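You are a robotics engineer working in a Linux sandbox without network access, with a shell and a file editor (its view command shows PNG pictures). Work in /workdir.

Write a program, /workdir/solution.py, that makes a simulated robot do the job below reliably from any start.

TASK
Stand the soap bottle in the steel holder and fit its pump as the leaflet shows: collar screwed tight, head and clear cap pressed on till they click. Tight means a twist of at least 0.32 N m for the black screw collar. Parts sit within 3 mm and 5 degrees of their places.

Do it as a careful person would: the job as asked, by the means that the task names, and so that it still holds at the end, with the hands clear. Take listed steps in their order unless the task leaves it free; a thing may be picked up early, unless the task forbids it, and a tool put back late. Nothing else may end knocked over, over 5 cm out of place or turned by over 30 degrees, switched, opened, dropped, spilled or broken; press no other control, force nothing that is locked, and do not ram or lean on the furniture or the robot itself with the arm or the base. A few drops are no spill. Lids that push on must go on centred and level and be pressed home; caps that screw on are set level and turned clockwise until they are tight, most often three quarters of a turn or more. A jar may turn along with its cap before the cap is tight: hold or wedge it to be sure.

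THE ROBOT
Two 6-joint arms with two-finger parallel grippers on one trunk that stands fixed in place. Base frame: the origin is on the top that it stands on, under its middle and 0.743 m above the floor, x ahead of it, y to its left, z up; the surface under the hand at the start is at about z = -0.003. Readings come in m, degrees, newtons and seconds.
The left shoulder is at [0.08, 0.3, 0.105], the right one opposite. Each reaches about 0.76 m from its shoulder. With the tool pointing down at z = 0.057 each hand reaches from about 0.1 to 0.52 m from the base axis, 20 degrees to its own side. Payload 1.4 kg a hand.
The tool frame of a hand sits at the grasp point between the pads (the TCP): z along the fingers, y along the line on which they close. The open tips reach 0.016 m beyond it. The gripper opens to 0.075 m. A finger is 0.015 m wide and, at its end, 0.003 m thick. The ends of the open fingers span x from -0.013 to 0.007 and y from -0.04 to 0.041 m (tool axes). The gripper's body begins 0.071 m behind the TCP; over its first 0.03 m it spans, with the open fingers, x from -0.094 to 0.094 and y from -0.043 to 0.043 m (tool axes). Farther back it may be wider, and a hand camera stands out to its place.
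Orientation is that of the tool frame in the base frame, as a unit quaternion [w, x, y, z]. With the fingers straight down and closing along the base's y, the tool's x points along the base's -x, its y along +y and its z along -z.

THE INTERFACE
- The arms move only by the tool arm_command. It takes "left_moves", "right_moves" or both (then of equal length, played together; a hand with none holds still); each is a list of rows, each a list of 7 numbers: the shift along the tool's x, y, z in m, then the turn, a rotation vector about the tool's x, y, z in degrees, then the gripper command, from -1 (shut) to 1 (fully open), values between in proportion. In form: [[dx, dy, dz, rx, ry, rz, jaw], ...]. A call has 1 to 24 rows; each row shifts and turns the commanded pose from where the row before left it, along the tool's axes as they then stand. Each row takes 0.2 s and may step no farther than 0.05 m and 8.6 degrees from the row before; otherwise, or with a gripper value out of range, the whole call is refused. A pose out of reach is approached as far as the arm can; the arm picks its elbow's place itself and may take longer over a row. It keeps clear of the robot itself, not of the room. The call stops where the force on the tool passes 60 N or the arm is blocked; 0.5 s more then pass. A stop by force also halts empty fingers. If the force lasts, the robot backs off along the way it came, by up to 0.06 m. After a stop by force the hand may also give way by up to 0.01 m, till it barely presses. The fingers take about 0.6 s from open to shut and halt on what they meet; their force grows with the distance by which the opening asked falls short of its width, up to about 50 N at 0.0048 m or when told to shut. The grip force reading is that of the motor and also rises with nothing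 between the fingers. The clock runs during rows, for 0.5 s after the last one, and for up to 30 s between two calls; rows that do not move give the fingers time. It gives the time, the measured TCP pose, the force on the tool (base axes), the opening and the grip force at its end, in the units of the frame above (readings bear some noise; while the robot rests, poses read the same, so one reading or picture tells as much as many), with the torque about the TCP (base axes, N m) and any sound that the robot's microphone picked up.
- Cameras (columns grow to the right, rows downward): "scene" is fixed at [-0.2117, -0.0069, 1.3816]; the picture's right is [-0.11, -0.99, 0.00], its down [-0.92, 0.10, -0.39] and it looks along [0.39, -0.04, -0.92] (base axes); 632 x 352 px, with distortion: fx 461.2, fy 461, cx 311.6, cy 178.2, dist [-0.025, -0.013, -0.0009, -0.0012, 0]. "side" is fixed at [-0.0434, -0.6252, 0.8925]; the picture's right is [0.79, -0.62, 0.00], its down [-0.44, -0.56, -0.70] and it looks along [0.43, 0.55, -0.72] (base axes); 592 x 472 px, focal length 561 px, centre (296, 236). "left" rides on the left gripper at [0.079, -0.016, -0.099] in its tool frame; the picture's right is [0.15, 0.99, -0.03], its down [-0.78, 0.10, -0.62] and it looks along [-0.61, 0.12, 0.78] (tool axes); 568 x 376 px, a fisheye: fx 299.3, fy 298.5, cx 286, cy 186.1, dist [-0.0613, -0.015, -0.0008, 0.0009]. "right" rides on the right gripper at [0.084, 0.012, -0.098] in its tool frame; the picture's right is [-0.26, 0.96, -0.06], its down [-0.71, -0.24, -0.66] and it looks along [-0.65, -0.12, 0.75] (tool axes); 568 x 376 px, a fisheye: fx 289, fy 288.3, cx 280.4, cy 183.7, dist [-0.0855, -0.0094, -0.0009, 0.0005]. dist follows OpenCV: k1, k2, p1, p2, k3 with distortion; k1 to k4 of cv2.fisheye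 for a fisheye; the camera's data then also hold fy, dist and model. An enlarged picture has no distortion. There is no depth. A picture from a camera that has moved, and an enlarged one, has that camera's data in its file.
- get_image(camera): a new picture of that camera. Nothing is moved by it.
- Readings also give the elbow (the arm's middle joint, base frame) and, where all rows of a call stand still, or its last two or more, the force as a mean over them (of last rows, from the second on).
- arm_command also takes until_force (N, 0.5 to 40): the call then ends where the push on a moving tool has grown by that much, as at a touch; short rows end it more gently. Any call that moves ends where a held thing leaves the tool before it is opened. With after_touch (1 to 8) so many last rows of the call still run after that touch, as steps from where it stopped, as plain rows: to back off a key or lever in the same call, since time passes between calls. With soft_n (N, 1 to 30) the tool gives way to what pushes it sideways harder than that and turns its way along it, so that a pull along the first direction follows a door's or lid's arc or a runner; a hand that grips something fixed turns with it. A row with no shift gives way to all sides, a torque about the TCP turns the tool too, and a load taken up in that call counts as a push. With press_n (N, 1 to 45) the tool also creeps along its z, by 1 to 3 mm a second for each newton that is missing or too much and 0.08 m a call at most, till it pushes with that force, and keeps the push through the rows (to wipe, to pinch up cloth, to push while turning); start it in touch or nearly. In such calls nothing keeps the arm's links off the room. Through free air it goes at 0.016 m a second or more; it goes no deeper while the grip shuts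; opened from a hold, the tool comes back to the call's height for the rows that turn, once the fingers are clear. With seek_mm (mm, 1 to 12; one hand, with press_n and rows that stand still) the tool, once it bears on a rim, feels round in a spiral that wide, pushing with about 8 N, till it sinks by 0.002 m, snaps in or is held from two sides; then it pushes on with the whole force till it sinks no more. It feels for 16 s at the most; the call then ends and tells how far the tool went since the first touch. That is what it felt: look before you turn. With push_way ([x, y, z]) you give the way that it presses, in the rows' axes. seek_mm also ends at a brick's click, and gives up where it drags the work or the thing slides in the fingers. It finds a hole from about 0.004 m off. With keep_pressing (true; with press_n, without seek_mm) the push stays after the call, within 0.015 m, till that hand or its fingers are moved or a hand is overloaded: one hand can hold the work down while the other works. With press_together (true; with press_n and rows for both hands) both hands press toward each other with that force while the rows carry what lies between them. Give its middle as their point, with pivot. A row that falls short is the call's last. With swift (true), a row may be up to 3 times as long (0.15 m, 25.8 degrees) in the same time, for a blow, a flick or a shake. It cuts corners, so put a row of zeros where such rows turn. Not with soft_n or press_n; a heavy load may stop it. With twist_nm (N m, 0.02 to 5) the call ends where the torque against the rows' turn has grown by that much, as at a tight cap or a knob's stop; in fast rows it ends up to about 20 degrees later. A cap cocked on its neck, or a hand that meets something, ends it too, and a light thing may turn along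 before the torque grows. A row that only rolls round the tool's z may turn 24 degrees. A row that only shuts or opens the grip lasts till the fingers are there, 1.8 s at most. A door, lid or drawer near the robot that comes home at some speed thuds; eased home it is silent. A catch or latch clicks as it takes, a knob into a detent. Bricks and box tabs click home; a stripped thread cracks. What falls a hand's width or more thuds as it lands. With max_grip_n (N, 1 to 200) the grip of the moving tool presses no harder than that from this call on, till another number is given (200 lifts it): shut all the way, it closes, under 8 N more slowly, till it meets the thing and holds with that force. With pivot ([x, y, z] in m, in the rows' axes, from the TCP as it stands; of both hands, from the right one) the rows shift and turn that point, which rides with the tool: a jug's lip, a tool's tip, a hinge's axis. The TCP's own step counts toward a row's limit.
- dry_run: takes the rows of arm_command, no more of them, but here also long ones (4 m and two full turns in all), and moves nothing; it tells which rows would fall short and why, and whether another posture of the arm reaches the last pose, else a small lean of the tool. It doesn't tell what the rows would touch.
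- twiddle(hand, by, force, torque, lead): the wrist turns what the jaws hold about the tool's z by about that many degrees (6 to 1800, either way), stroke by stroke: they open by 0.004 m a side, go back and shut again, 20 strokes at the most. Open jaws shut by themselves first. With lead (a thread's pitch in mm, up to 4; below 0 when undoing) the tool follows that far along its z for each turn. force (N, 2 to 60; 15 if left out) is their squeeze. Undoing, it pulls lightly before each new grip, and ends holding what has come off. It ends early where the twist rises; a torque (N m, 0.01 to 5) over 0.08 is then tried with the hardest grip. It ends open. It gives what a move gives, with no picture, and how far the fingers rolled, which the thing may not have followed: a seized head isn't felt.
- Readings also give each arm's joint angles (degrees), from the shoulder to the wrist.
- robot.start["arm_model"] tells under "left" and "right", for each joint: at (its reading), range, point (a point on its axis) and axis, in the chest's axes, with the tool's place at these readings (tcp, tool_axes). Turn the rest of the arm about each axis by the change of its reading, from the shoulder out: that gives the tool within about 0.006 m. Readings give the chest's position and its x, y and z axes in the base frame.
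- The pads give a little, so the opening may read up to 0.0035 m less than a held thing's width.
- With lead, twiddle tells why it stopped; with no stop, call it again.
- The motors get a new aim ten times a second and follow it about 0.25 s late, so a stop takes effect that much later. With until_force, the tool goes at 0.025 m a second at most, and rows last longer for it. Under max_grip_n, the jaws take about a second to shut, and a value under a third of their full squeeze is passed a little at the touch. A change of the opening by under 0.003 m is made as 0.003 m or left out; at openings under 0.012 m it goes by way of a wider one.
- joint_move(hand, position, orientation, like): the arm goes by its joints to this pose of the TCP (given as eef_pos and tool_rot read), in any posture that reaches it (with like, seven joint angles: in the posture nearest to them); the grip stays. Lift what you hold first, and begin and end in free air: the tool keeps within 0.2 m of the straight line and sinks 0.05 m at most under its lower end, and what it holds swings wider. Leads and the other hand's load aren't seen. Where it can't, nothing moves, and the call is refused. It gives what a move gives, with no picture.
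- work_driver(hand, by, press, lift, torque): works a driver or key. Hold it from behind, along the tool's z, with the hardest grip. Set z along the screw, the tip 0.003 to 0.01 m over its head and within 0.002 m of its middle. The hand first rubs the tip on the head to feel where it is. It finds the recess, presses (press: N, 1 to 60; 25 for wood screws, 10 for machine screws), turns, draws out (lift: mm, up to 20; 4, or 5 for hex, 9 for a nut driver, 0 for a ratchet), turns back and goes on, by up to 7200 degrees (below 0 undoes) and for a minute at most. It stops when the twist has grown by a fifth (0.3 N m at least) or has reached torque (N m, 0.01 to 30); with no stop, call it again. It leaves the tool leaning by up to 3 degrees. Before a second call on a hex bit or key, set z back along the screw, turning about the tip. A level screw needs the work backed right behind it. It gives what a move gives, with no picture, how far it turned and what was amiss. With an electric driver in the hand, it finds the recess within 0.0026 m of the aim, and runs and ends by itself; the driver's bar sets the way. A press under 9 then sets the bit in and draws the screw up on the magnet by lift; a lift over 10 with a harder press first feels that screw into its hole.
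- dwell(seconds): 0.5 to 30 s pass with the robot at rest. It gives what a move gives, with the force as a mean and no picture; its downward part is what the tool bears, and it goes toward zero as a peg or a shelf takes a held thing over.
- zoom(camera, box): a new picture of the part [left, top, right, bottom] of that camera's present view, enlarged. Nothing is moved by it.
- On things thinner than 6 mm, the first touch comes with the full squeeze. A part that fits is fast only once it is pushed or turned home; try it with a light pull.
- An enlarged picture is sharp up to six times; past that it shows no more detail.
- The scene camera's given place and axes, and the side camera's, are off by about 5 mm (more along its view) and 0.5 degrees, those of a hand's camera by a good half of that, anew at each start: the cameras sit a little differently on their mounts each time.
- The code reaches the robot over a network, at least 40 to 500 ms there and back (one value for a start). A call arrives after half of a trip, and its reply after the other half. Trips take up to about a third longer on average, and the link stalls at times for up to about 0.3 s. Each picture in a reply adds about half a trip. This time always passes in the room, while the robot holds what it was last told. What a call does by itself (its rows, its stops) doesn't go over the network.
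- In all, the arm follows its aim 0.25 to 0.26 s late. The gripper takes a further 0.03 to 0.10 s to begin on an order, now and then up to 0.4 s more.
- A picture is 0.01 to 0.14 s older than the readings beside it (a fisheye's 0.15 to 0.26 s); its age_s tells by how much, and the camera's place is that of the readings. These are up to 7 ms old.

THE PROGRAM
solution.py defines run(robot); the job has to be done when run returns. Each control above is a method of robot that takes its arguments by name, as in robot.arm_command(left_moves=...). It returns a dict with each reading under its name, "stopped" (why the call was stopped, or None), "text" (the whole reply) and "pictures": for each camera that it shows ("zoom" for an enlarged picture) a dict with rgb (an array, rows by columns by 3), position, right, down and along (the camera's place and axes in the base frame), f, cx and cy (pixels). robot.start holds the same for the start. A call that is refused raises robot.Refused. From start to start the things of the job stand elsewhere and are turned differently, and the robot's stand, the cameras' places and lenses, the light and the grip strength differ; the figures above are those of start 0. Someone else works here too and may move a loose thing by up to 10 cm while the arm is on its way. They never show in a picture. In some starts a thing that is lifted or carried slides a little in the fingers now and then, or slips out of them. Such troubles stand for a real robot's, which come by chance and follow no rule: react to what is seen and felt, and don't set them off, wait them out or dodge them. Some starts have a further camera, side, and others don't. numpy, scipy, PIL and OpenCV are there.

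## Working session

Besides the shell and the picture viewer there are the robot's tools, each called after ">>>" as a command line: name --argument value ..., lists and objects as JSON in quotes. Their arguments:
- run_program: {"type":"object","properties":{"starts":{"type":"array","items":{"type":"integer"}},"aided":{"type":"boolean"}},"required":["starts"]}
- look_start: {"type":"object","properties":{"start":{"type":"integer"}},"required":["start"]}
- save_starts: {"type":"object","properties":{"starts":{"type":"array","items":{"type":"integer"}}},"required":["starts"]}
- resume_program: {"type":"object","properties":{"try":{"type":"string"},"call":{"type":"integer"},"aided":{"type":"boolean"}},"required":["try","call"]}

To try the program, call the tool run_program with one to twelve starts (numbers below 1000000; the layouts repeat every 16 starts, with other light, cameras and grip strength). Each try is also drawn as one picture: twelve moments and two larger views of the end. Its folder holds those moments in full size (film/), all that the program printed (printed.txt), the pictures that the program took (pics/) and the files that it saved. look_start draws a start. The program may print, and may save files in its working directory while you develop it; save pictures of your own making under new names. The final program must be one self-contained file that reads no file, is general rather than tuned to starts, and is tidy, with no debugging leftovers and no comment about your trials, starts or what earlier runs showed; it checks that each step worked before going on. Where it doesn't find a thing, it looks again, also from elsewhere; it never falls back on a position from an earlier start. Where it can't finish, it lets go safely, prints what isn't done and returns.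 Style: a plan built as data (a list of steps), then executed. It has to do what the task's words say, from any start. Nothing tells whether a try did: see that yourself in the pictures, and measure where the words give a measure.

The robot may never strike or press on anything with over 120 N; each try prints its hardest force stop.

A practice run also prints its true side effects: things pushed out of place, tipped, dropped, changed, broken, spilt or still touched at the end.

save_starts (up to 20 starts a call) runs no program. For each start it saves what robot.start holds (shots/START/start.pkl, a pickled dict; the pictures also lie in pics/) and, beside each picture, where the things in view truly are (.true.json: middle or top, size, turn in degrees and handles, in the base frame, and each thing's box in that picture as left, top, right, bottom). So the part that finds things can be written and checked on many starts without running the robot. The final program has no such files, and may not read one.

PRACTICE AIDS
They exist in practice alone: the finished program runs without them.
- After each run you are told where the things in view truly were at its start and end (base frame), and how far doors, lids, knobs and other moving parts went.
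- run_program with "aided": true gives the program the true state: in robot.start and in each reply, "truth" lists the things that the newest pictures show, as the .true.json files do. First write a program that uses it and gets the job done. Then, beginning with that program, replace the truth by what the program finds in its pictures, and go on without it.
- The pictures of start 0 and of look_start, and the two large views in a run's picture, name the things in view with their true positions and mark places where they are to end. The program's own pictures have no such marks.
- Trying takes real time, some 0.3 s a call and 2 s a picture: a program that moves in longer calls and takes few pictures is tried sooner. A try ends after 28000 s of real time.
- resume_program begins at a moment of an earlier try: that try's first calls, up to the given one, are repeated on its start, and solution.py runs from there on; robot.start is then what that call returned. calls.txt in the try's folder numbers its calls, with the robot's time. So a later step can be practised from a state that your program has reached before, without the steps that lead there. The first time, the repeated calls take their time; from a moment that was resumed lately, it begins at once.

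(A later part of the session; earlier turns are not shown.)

```bash
cd /workdir && wc -l src/*.py dev/*.py
```

```text
    20 src/00_head.py
   100 src/10_geom.py
   152 src/30_view.py
   229 src/40_shape.py
   109 src/50_fit.py
   204 src/55_arm.py
   143 src/60_things.py
   163 src/70_bench.py
   105 src/75_survey.py
    93 src/80_calib.py
   136 src/82_inspect.py
   170 src/85_grasp.py
   214 src/88_fitting.py
    52 dev/base.py
    71 dev/cal0.py
    26 dev/cal1.py
    87 dev/dbg.py
     8 dev/ed.py
    55 dev/fing.py
    16 dev/g.py
    63 dev/geo.py
    22 dev/geo2.py
    18 dev/geo3.py
    30 dev/kin.py
  1862 dev/lib.py
     4 dev/m.py
    70 dev/mock.py
    16 dev/mont.py
    14 dev/mosaic.py
     5 dev/pick.py
    13 dev/rect.py
    10 dev/show.py
    37 dev/sv.py
     5 dev/t.py
    19 dev/tr.py
    69 dev/vis0.py
    27 dev/x1.py
    17 dev/x10.py
    11 dev/x11.py
    16 dev/x12.py
    13 dev/x13.py
    25 dev/x14.py
    23 dev/x15.py
     8 dev/x16.py
    24 dev/x2.py
    35 dev/x3.py
    18 dev/x4.py
    18 dev/x5.py
    12 dev/x6.py
    18 dev/x7.py
    18 dev/x8.py
    19 dev/x9.py
   107 dev/xlib.py
  4819 total
```

```bash
cd /workdir && cat src/00_head.py src/10_geom.py src/30_view.py src/40_shape.py
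```

```text
"""Stands the soap bottle in the steel holder and fits pump, collar, head and clear cap."""
import functools
import heapq
import itertools
import math
from collections import namedtuple

import cv2
import numpy as np
from numpy.linalg import inv, norm
from scipy.spatial import ConvexHull
from scipy.spatial.transform import Rotation

MM = 0.001
DEG = math.pi / 180
UP = np.array([0.0, 0.0, 1.0])


class Setback(Exception):
    """A step did not work; it may be tried again."""
# ---------------------------------------------------------------- poses (4 x 4 matrices)

def turn(vector):
    """The pose that turns by a rotation vector."""
    result = np.eye(4)
    result[:3, :3] = cv2.Rodrigues(np.array(vector, float))[0]
    return result


def shift(x=0.0, y=0.0, z=0.0):
    result = np.eye(4)
    result[:3, 3] = x, y, z
    return result


def turn_x(angle):
    return turn([angle, 0, 0])


def turn_y(angle):
    return turn([0, angle, 0])


def turn_z(angle):
    return turn([0, 0, angle])


def scaled(factor):
    return np.diag([factor, factor, factor, 1.0])


def place(pose):
    return pose[:3, 3].copy()


def axis(pose, index=2):
    return pose[:3, index].copy()


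def at(point, pose):
    """The orientation of a pose, put at a point."""
    result = pose.copy()
    result[:3, 3] = point
    return result


def apply(pose, points):
    return np.asarray(points) @ pose[:3, :3].T + pose[:3, 3]


def from_steps(steps):
    """The pose for three shifts and a rotation vector."""
    return at(steps[:3], turn(steps[3:6]))


def to_steps(pose):
    return np.r_[pose[:3, 3], Rotation.from_matrix(pose[:3, :3]).as_rotvec()]


def about(point, rotation):
    """A rotation carried out about a point."""
    return shift(*point) @ rotation @ shift(*-np.asarray(point))


def unit(vectors):
    return vectors / (norm(vectors, axis=-1, keepdims=True) + 1e-12)


def angle_between(a, b):
    return math.atan2(norm(np.cross(a, b)), np.dot(a, b))


def align(a, b):
    """The smallest rotation that takes direction a to direction b."""
    normal = np.cross(a, b)
    if norm(normal) < 1e-9:
        normal = np.cross(a, np.roll(a, 1) + [0.1, 0.2, 0.4])
    return turn(unit(normal) * angle_between(a, b))


def heading(vector):
    return math.atan2(vector[1], vector[0])


def wrap(angle, period=2 * math.pi):
    return (angle + period / 2) % period - period / 2


def straight(start, end, step, step_angle=6 * DEG):
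    """Poses along the straight way from start (left out) to end."""
    rotation = to_steps(inv(start) @ end)[3:]
    way = place(end) - place(start)
    count = int(max(norm(way) / step, norm(rotation) / step_angle)) + 1
    return [at(place(start) + way * part, start @ turn(rotation * part))
            for part in np.arange(1, count + 1) / count]


def hand_pose(point, facing, lean=0.0, roll=0.0):
    """A tool pose: fingers down, then leant so that they point toward the heading `facing`."""
    return at(point, turn_z(facing) @ turn_y(math.pi - lean) @ turn_z(roll))
# ---------------------------------------------------------------- pictures

def camera_pose(picture):
    pose = shift(*picture["position"])
    axes = np.array([picture["right"], picture["down"], picture["along"]]).T
    pose[:3, :3] = Rotation.from_matrix(axes).as_matrix()
    return pose


def lens_pixels(lens, points):
    """The pixels of points that are given in a camera's own frame."""
    points = np.asarray(points)
    across = norm(points[..., :2], axis=-1) + 1e-12
    if lens.get("model") == "fisheye":
        radius = np.arctan2(across, points[..., 2])
        radius = radius * np.polyval([*lens["dist"][::-1], 1], np.minimum(radius, 1.3) ** 2)
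    else:
        radius = across / np.maximum(points[..., 2], 1e-3)
        if "dist" in lens:
            radius = radius * np.polyval([*lens["dist"][1::-1], 1], np.minimum(radius, 1.0) ** 2)
    focal = [lens["f"], lens.get("fy", lens["f"])]
    return points[..., :2] * (radius / across)[..., None] * focal + [lens["cx"], lens["cy"]]


def zoom_on(robot, name, lens, pose, point, radius):
    """An enlarged picture that holds a ball about a point."""
    middle = apply(inv(pose), point)
    right = unit(np.cross([0, 1, 0], middle))
    down = unit(np.cross(middle, right))
    pixels = lens_pixels(lens, middle + radius * np.array([right, -right, down, -down]))
    size = np.array(lens["rgb"].shape[1::-1])
    low = np.clip(pixels.min(0), 0, size - 30)
    high = np.clip(pixels.max(0), low + 30, size)
    return robot.zoom(camera=name, box=[*low.tolist(), *high.tolist()])["pictures"]["zoom"]


class View:
    """A picture with the pose of its camera, and the edges in it."""

    DIRECTIONS = 12

    def __init__(self, picture, pose, riders=(), fixtures=()):
        """Riders move with the camera and fixtures don't; both hide things, each with a margin."""
        self.lens, self.pose, self.rgb = picture, pose, picture["rgb"]
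        self.riders, self.fixtures, self.maps = list(riders), list(fixtures), {}
        self.size = np.array(self.rgb.shape[1::-1])
        self.tones = np.log(self.rgb.astype(np.float32) + np.float32(0.15 * self.rgb.mean() + 4))
        self.smooth = cv2.GaussianBlur(self.tones, (0, 0), 0.9)
        self.ground_tone = np.median(self.tones[::4, ::4], axis=(0, 1))
        self.open = np.ones(self.rgb.shape[:2], np.float32)

    def blank(self, bodies, margin):
        """Leaves what the bodies cover out of later searches; of flat ones, just their rims."""
        for body in bodies:
            for corners in body.shape.corners:
                pixels = np.clip(self.pixels(apply(body.frame, corners)), -9000, 9000)
                outline = cv2.convexHull(pixels.astype(np.int32))
                cv2.polylines(self.open, [outline, np.int32(pixels[-4:])], True, 0, 2 * margin + 1)
                if np.ptp(corners[:, 2]) > np.ptp(corners[:, 0]) / 15:
                    cv2.fillConvexPoly(self.open, outline, 0)
        self.maps = {}

    def leave_out(self, body):
        self.blank([body], 2)
        self.fixtures.append((body, -0.5 * MM))

    def screens(self, pose):
        """What hides things from the camera at that pose."""
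        return self.fixtures + [(Body(body.shape, pose @ body.frame), margin)
                                for body, margin in self.riders]

    def pixels(self, points):
        return lens_pixels(self.lens, apply(inv(self.pose), points))

    def holds(self, pixels, border=3):
        return np.all((pixels >= border) & (pixels < self.size - 1 - border), axis=-1)

    def tone(self, points):
        """The middling colour at some points, in logarithms."""
        return np.median(sample(self.smooth, [self.pixels(points)])[0], axis=0)

    def rays(self, pixels):
        """The directions of the pixels of an enlarged picture."""
        flat = (np.asarray(pixels) - [self.lens["cx"], self.lens["cy"]]) / self.lens["f"]
        return unit(flat @ self.pose[:3, :2].T + self.pose[:3, 2])

    def on_level(self, pixels, height):
        rays, eye = self.rays(pixels), place(self.pose)
        return eye + rays * (height - eye[2]) / rays[..., 2:]

    def magnification(self, point):
        """Pixels to the metre at a point."""
        return self.lens["f"] / max(apply(inv(self.pose), point)[2], 0.02)

    def nearest_edges(self, pixels, normals, reach):
        """For each pixel, how far along its normal the likeliest edge lies, and how clear it is."""
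        steps = np.arange(-int(reach) - 2, int(reach) + 3)
        along = normals[:, ::-1] * [1, -1]
        profiles = np.mean([sample(self.smooth, (pixels + side * along)[:, None]
                                   + steps[:, None] * normals[:, None])
                            for side in (-3, -1, 1, 3)], axis=0)
        slope = norm(profiles[:, 2:] - profiles[:, :-2], axis=2)
        before, here, after = slope[:, :-2], slope[:, 1:-1], slope[:, 2:]
        peak = 0.5 * (before - after) / np.minimum(before - 2 * here + after, -1e-6)
        offsets = steps[2:-2] + np.clip(peak, -0.5, 0.5)
        clear = here ** 2 / (here ** 2 + 0.03 ** 2) * ((here >= before) & (here >= after))
        best = np.arange(len(pixels)), np.argmax(clear * np.exp(-(offsets / reach) ** 2), axis=1)
        return offsets[best], clear[best] * self.holds(pixels)

    def edge_maps(self, shrink):
        """For each direction, where the shrunk picture has a thin edge across it (0 to 1)."""
        if shrink in self.maps:
            return self.maps[shrink]
        small = cv2.GaussianBlur(shrunk(self.tones, shrink), (0, 0), 0.7)
        dx, dy = (cv2.Scharr(small, -1, *order, scale=1 / 16) for order in ((1, 0), (0, 1)))
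        xx, yy, xy = (dx * dx).sum(2), (dy * dy).sum(2), (dx * dy).sum(2)
        direction = 0.5 * np.arctan2(2 * xy, xx - yy)
        slope = np.sqrt(xx + yy)
        grid = np.dstack(np.meshgrid(np.arange(slope.shape[1]), np.arange(slope.shape[0])))
        across = np.dstack([np.cos(direction), np.sin(direction)])
        crest = slope >= np.maximum(sample(slope, grid + across), sample(slope, grid - across))
        beside = np.minimum(sample(slope, grid + 2.5 * across), sample(slope, grid - 2.5 * across))
        sharp = np.maximum(slope - beside, 0) ** 2
        clear = crest * sharp / (sharp + 0.04 ** 2)
        maps = []
        for index in range(self.DIRECTIONS):
            off = wrap(direction - index * math.pi / self.DIRECTIONS, math.pi)
            facing = (clear * np.exp(-(off / (20 * DEG)) ** 2)).astype(np.float32)
            maps.append(np.minimum(2.3 * cv2.GaussianBlur(facing, (0, 0), 0.9), 1))
        self.maps[shrink] = np.array(maps) * shrunk(self.open, shrink)
        return self.maps[shrink]

    def patches(self, colour, shrink):
        """A shrunk picture whose sum over a patch is the length of that part of its border where
        the inside is nearer to a colour than the outside."""
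        if (colour, shrink) not in self.maps:
            tones = cv2.GaussianBlur(shrunk(self.tones, shrink), (0, 0), 1.0)
            unlike = norm(tones - self.ground_tone - 1.7 * np.float32(colour), axis=2)
            dx, dy = (cv2.Scharr(unlike, -1, *order, scale=1 / 32) for order in ((1, 0), (0, 1)))
            weight = shrunk(self.open, shrink) / np.sqrt(dx * dx + dy * dy + 0.02 ** 2)
            self.maps[colour, shrink] = np.gradient(dx * weight, axis=1) + np.gradient(dy * weight, axis=0)
        return self.maps[colour, shrink]


def sample(image, pixels):
    """An image's values at a grid of pixels."""
    return cv2.remap(image, np.asarray(pixels, np.float32), None, cv2.INTER_LINEAR,
                     borderMode=cv2.BORDER_REPLICATE)


def shrunk(image, shrink):
    return cv2.resize(image, None, fx=1 / shrink, fy=1 / shrink, interpolation=cv2.INTER_AREA)
# ---------------------------------------------------------------- shapes (measures in mm)

Body = namedtuple("Body", "shape frame")  # the frame is a pose that may also scale
POST = np.array([-34.0, 43.5, 108.7])  # the top of the post on its board


def ring(radius, height, count=32):
    angles = (np.arange(count) + 0.5) * 2 * math.pi / count
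    return np.c_[radius * np.cos(angles), radius * np.sin(angles), np.full(count, height)]


def oblong(half_x, half_y, height):
    return np.array([[1, 1, 1], [-1, 1, 1], [-1, -1, 1], [1, -1, 1]]) * [half_x, half_y, height]


def block(xs, ys, zs):
    return np.array(list(itertools.product(xs, ys, zs)), float)


class Shape:
    """Convex solids that hide and collide, and the edges that show in a picture."""

    def __init__(self, opaque=True, berth=0.0):
        """The berth is the extra room that the shape wants round it when it moves."""
        self.opaque, self.berth = opaque, berth * MM
        self.points, self.tangents = np.zeros((0, 3)), np.zeros((0, 3))
        self.walls, self.solids, self.corners = [], [], []

    def solid(self, *corners):
        corners = np.vstack(corners) * MM
        self.corners.append(corners)
        self.solids.append(np.unique(ConvexHull(corners).equations.round(7), axis=0))
        return self

    def edge(self, points, tangents):
        self.points = np.vstack([self.points, points * MM])
        self.tangents = np.vstack([self.tangents, unit(tangents + 0 * points)])
        return self

    def line(self, start, end, count):
        way = np.subtract(end, start)
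        return self.edge(start + np.outer((np.arange(count) + 0.5) / count, way), way)

    def loop(self, corners, count):
        for start, end in zip(corners, np.roll(corners, 1, axis=0)):
            self.line(start, end, count)
        return self

    def circle(self, radius, height):
        points = ring(radius, height, 48 if radius > 6 else 24)
        return self.edge(points, np.cross(UP, points))

    def lathe(self, *profile):
        """A convex turned body through (radius, height) pairs."""
        for point in profile:
            self.circle(*point)
        self.walls += [np.array(pair) * MM for pair in zip(profile, profile[1:])
                       if abs(pair[1][1] - pair[0][1]) > 3]
        return self.solid(*[ring(*point) for point in profile])

    def outline(self, eye):
        """Points and tangents of all edges, with the outlines of round walls as an eye sees them."""
        points, tangents = [self.points], [self.tangents]
        distance = math.hypot(*eye[:2])
        for wall, side in itertools.product(self.walls, (1, -1)):
            if distance > 1.2 * wall[0, 0]:
                angle = heading(eye) + side * math.acos(wall[0, 0] / distance)
                start, end = wall[:, [0, 0, 1]] * [math.cos(angle), math.sin(angle), 1]
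                count = 14 if norm(end - start) > 12 * MM else 6
                points.append(start + np.outer((np.arange(count) + 0.5) / count, end - start))
                tangents.append(np.tile(unit(end - start), (count, 1)))
        return np.vstack(points), np.vstack(tangents)

    def hides(self, points, eye, margin):
        """Which points lie behind a solid that is grown by the margin; clear ones show their inside."""
        hidden = np.zeros(len(points), bool)
        for planes in self.solids:
            here = points @ planes[:, :3].T + planes[:, 3] - margin
            there = planes[:, :3] @ eye + planes[:, 3] - margin
            cut = here / (here - there + 1e-15)
            enters = np.where(here > 0, np.where(there > 0, 2, cut), 0).max(axis=1)
            leaves = np.where((here <= 0) & (there > 0), cut, 1).min(axis=1)
            hidden |= (enters < leaves) & (self.opaque or here.max(axis=1) > -0.3 * MM)
        return hidden

    def middle(self):
        corners = np.vstack(self.corners)
        return (corners.min(axis=0) + corners.max(axis=0)) / 2

    def radius(self):
        return norm(np.vstack(self.corners) - self.middle, axis=1).max()

    def skin(self):
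        """Points spread over the surface, corners first."""
        shares = np.array([(a, b, 12 - a - b) for a in range(13) for b in range(13 - a)]) / 12
        points = np.vstack(self.corners + [(shares @ corners[ConvexHull(corners).simplices])
                                           .reshape(-1, 3) for corners in self.corners])
        kept, spacing = [], 7 * MM + 1.2 * self.berth
        while len(points):
            kept.append(points[0])
            points = points[norm(points - points[0], axis=1) > spacing]
        return np.array(kept)

    def gaps(self, points):
        """About how far each point lies outside the solids."""
        return np.min([(points @ planes[:, :3].T + planes[:, 3]).max(axis=1)
                       for planes in self.solids], axis=0)


def holder_shape():
    shape = Shape().lathe((53, 4.5), (53, 30.5), (51.5, 32)).solid(ring(50, 0), ring(50, 5))
    return shape.loop(oblong(24.8, 24.8, 32), 14)


def bottle_shape():
    shape = Shape().solid(*[oblong(*sides, z) for z in (1, 85) for sides in ((22, 18.6), (18.6, 22))],
                          oblong(20, 18, 87), oblong(18, 20, 87))
    for side in range(4):
        def face(*points, side=side):
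            return apply(turn_z(side * 90 * DEG), points)
        for y in (18.6, -18.6):
            shape.line(*face((22, y, 5), (22, y, 82)), 12)
        for x, z in ((22, 85), (20, 87), (22, 1.5)):
            shape.line(*face((x, -17, z), (x, 17, z)), 8)
        shape.loop(face((22.1, -16, 29.8), (22.1, 16, 29.8), (22.1, 16, 78.2), (22.1, -16, 78.2)), 10)
    return shape.lathe((14.3, 87), (14.3, 106)).circle(11.5, 106)


def pump_shape():
    shape = Shape().lathe((2.2, -96), (2.2, -34)).lathe((3.6, -34), (11, -27), (11, 0))
    shape.lathe((14.5, 0), (14.5, 2.4)).lathe((8.65, 3.7), (8.65, 23.8), (7.45, 25))
    return shape.lathe((3.85, 26), (3.85, 39.5), (2.85, 40.5))


def collar_shape():
    shape = Shape().lathe((18.7, 0.3), (18.7, 17), (17.5, 18.4)).circle(16, 0.3)
    return shape.lathe((15.95, 19.3), (15.95, 25.05), (15, 26)).circle(9.4, 26)


def head_shape():
    shape = Shape().lathe((8.87, 0), (10.05, 1.15), (10.05, 19.85), (8.87, 21)).circle(5, 0)
    shape.solid(block((0, 14.35), (-3.8, 3.8), (14.3, 19.35)))
    mouth = oblong(3.8, 2.5, 14.35)[:, [2, 0, 1]] + [0, 0, 16.83]
    for corner in mouth:
        shape.line(corner - [0.5, 0, 0], corner - [4.3, 0, 0], 4)
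    return shape.loop(mouth, 5)


def cap_shape():
    shape = Shape(opaque=False).lathe((18.75, 0.2), (18.75, 49.7)).circle(16.35, 47.1)
    shape.walls.append(np.array([[16.35, 1], [16.35, 47]]) * MM)
    return shape


def board_shape():
    shape = Shape().solid(oblong(72.25, 86.75, 0), oblong(72.25, 86.75, 7.6))
    return shape.loop(oblong(72.25, 86.75, 7.6), 30).loop(oblong(72.25, 86.75, 0), 15)


def rack_shape():
    """The board with the post in which the pump waits."""
    top, foot = (oblong(21, 21, z) + [*POST[:2], 0] for z in (POST[2], 7.6))
    shape = board_shape().solid(top, foot).loop(top, 20)
    for corners in zip(top, foot):
        shape.line(*corners, 20)
    return shape


def leaflet_shape():
    """The leaflet on its wedge, at its largest; the edges are those near its left front corner."""
    side = np.array([[0, 0, 0], [0, 210, 292]])
    slope = unit(side[1])
    shape = Shape().solid(side, side + [460, 0, 0], [[40, 210, 0], [420, 210, 0]])
    shape.line(side[0], [170, 0, 0], 40).line(side[0], 130 * slope, 40)
    panel = [[x, -0.5, 0] + up * slope for x, up in ((9.5, 6.5), (110, 6.5), (110, 133), (9.5, 133))]
    return shape.loop(panel, 12)


def finger_shape():
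    """One finger in the tool's frame, its pad at y = 0."""
    tip, waist = block((-5, 7), (0, 2.8), (16,)), block((-28, 7), (0.8, 7.6), (-12,))
    shape = Shape(berth=1).solid(tip, waist).solid(waist, block((-75, 7), (3, 25), (-55, -70)))
    return shape.solid(block((-110, -70), (3, 22), (-52, -70)))


def finger_edges(wide_open):
    """The edges of a finger that its hand's camera sees against the background."""
    shape = Shape().line((7, 3.14, 13), (7, 7.02, -9), 12).line((7, 9.98, -18), (7.1, 23.2, -50), 20)
    if wide_open:
        shape.line((4, 0.1, 15.1), (-3, 0.1, 15.1), 8).line((-6.6, -0.2, 12), (-31.3, 0.9, -15), 20)
    return shape.line((6.1, 0.3, 16), (6.1, 1.9, 16), 4)


def both_fingers(shape, tool, opening):
    return [Body(shape, tool @ np.diag([1, side, 1, 1]) @ shift(y=opening / 2)) for side in (1, -1)]


def hand_shape(mount):
    """The gripper's body, its motor and its camera, in the tool's frame."""
    camera = apply(mount, block((-13, 13), (-13, 13), (-36, -4)) * MM) / MM
    shape = Shape(berth=5).solid(block((-110, 5), (-60, 60), (-70, -92)))
    shape.solid(ring(30, -90, 10) - [44, 0, 0], ring(30, -200, 10) - [44, 0, 0])
    return shape.solid(camera, block((-15,), (-7, 7), (-106, -128)))


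def link_shapes():
    """Upper arm, forearm and wrist, each in the frame of the joint before it."""
    def hub(x, z, radius, half):
        return np.vstack([ring(radius, y, 8)[:, [0, 2, 1]] + [x, 0, z] for y in (-half, half)])
    upper = Shape(berth=10).solid(hub(0, 0, 36, 48)).solid(hub(0, 0, 30, 30), hub(0, 264, 30, 30))
    fore = Shape(berth=10).solid(hub(0, 0, 36, 48), hub(40, 60, 32, 34))
    wrist = Shape(berth=10).solid(hub(0, 0, 34, 38), ring(32, 100, 8) + [68, 0, 0],
                                  ring(32, 30, 8) + [68, 0, 0])
    return upper, fore.solid(hub(40, 60, 28, 26), hub(245, 60, 30, 30)), wrist


def stand_shape(bases):
    """The robot's fixed parts: the mast in the middle and the arms' feet."""
    shape = Shape().solid(ring(56, -10, 12), ring(56, 60, 12))
    shape.solid(ring(42, 60, 8), ring(42, 130, 8)).solid(ring(24, 130, 8), ring(24, 600, 8) - [100, 0, 0])
    shape.solid(block((-185, -90), (-58, 58), (690, 790)))
    for base in bases:
        foot = np.r_[base[:2], 0] / MM
        shape.solid(oblong(42, 108, -10) + foot, oblong(42, 108, 24) + foot)
        shape.solid(ring(42, 24, 10) + foot, ring(42, 80, 10) + foot)
    return shape
```

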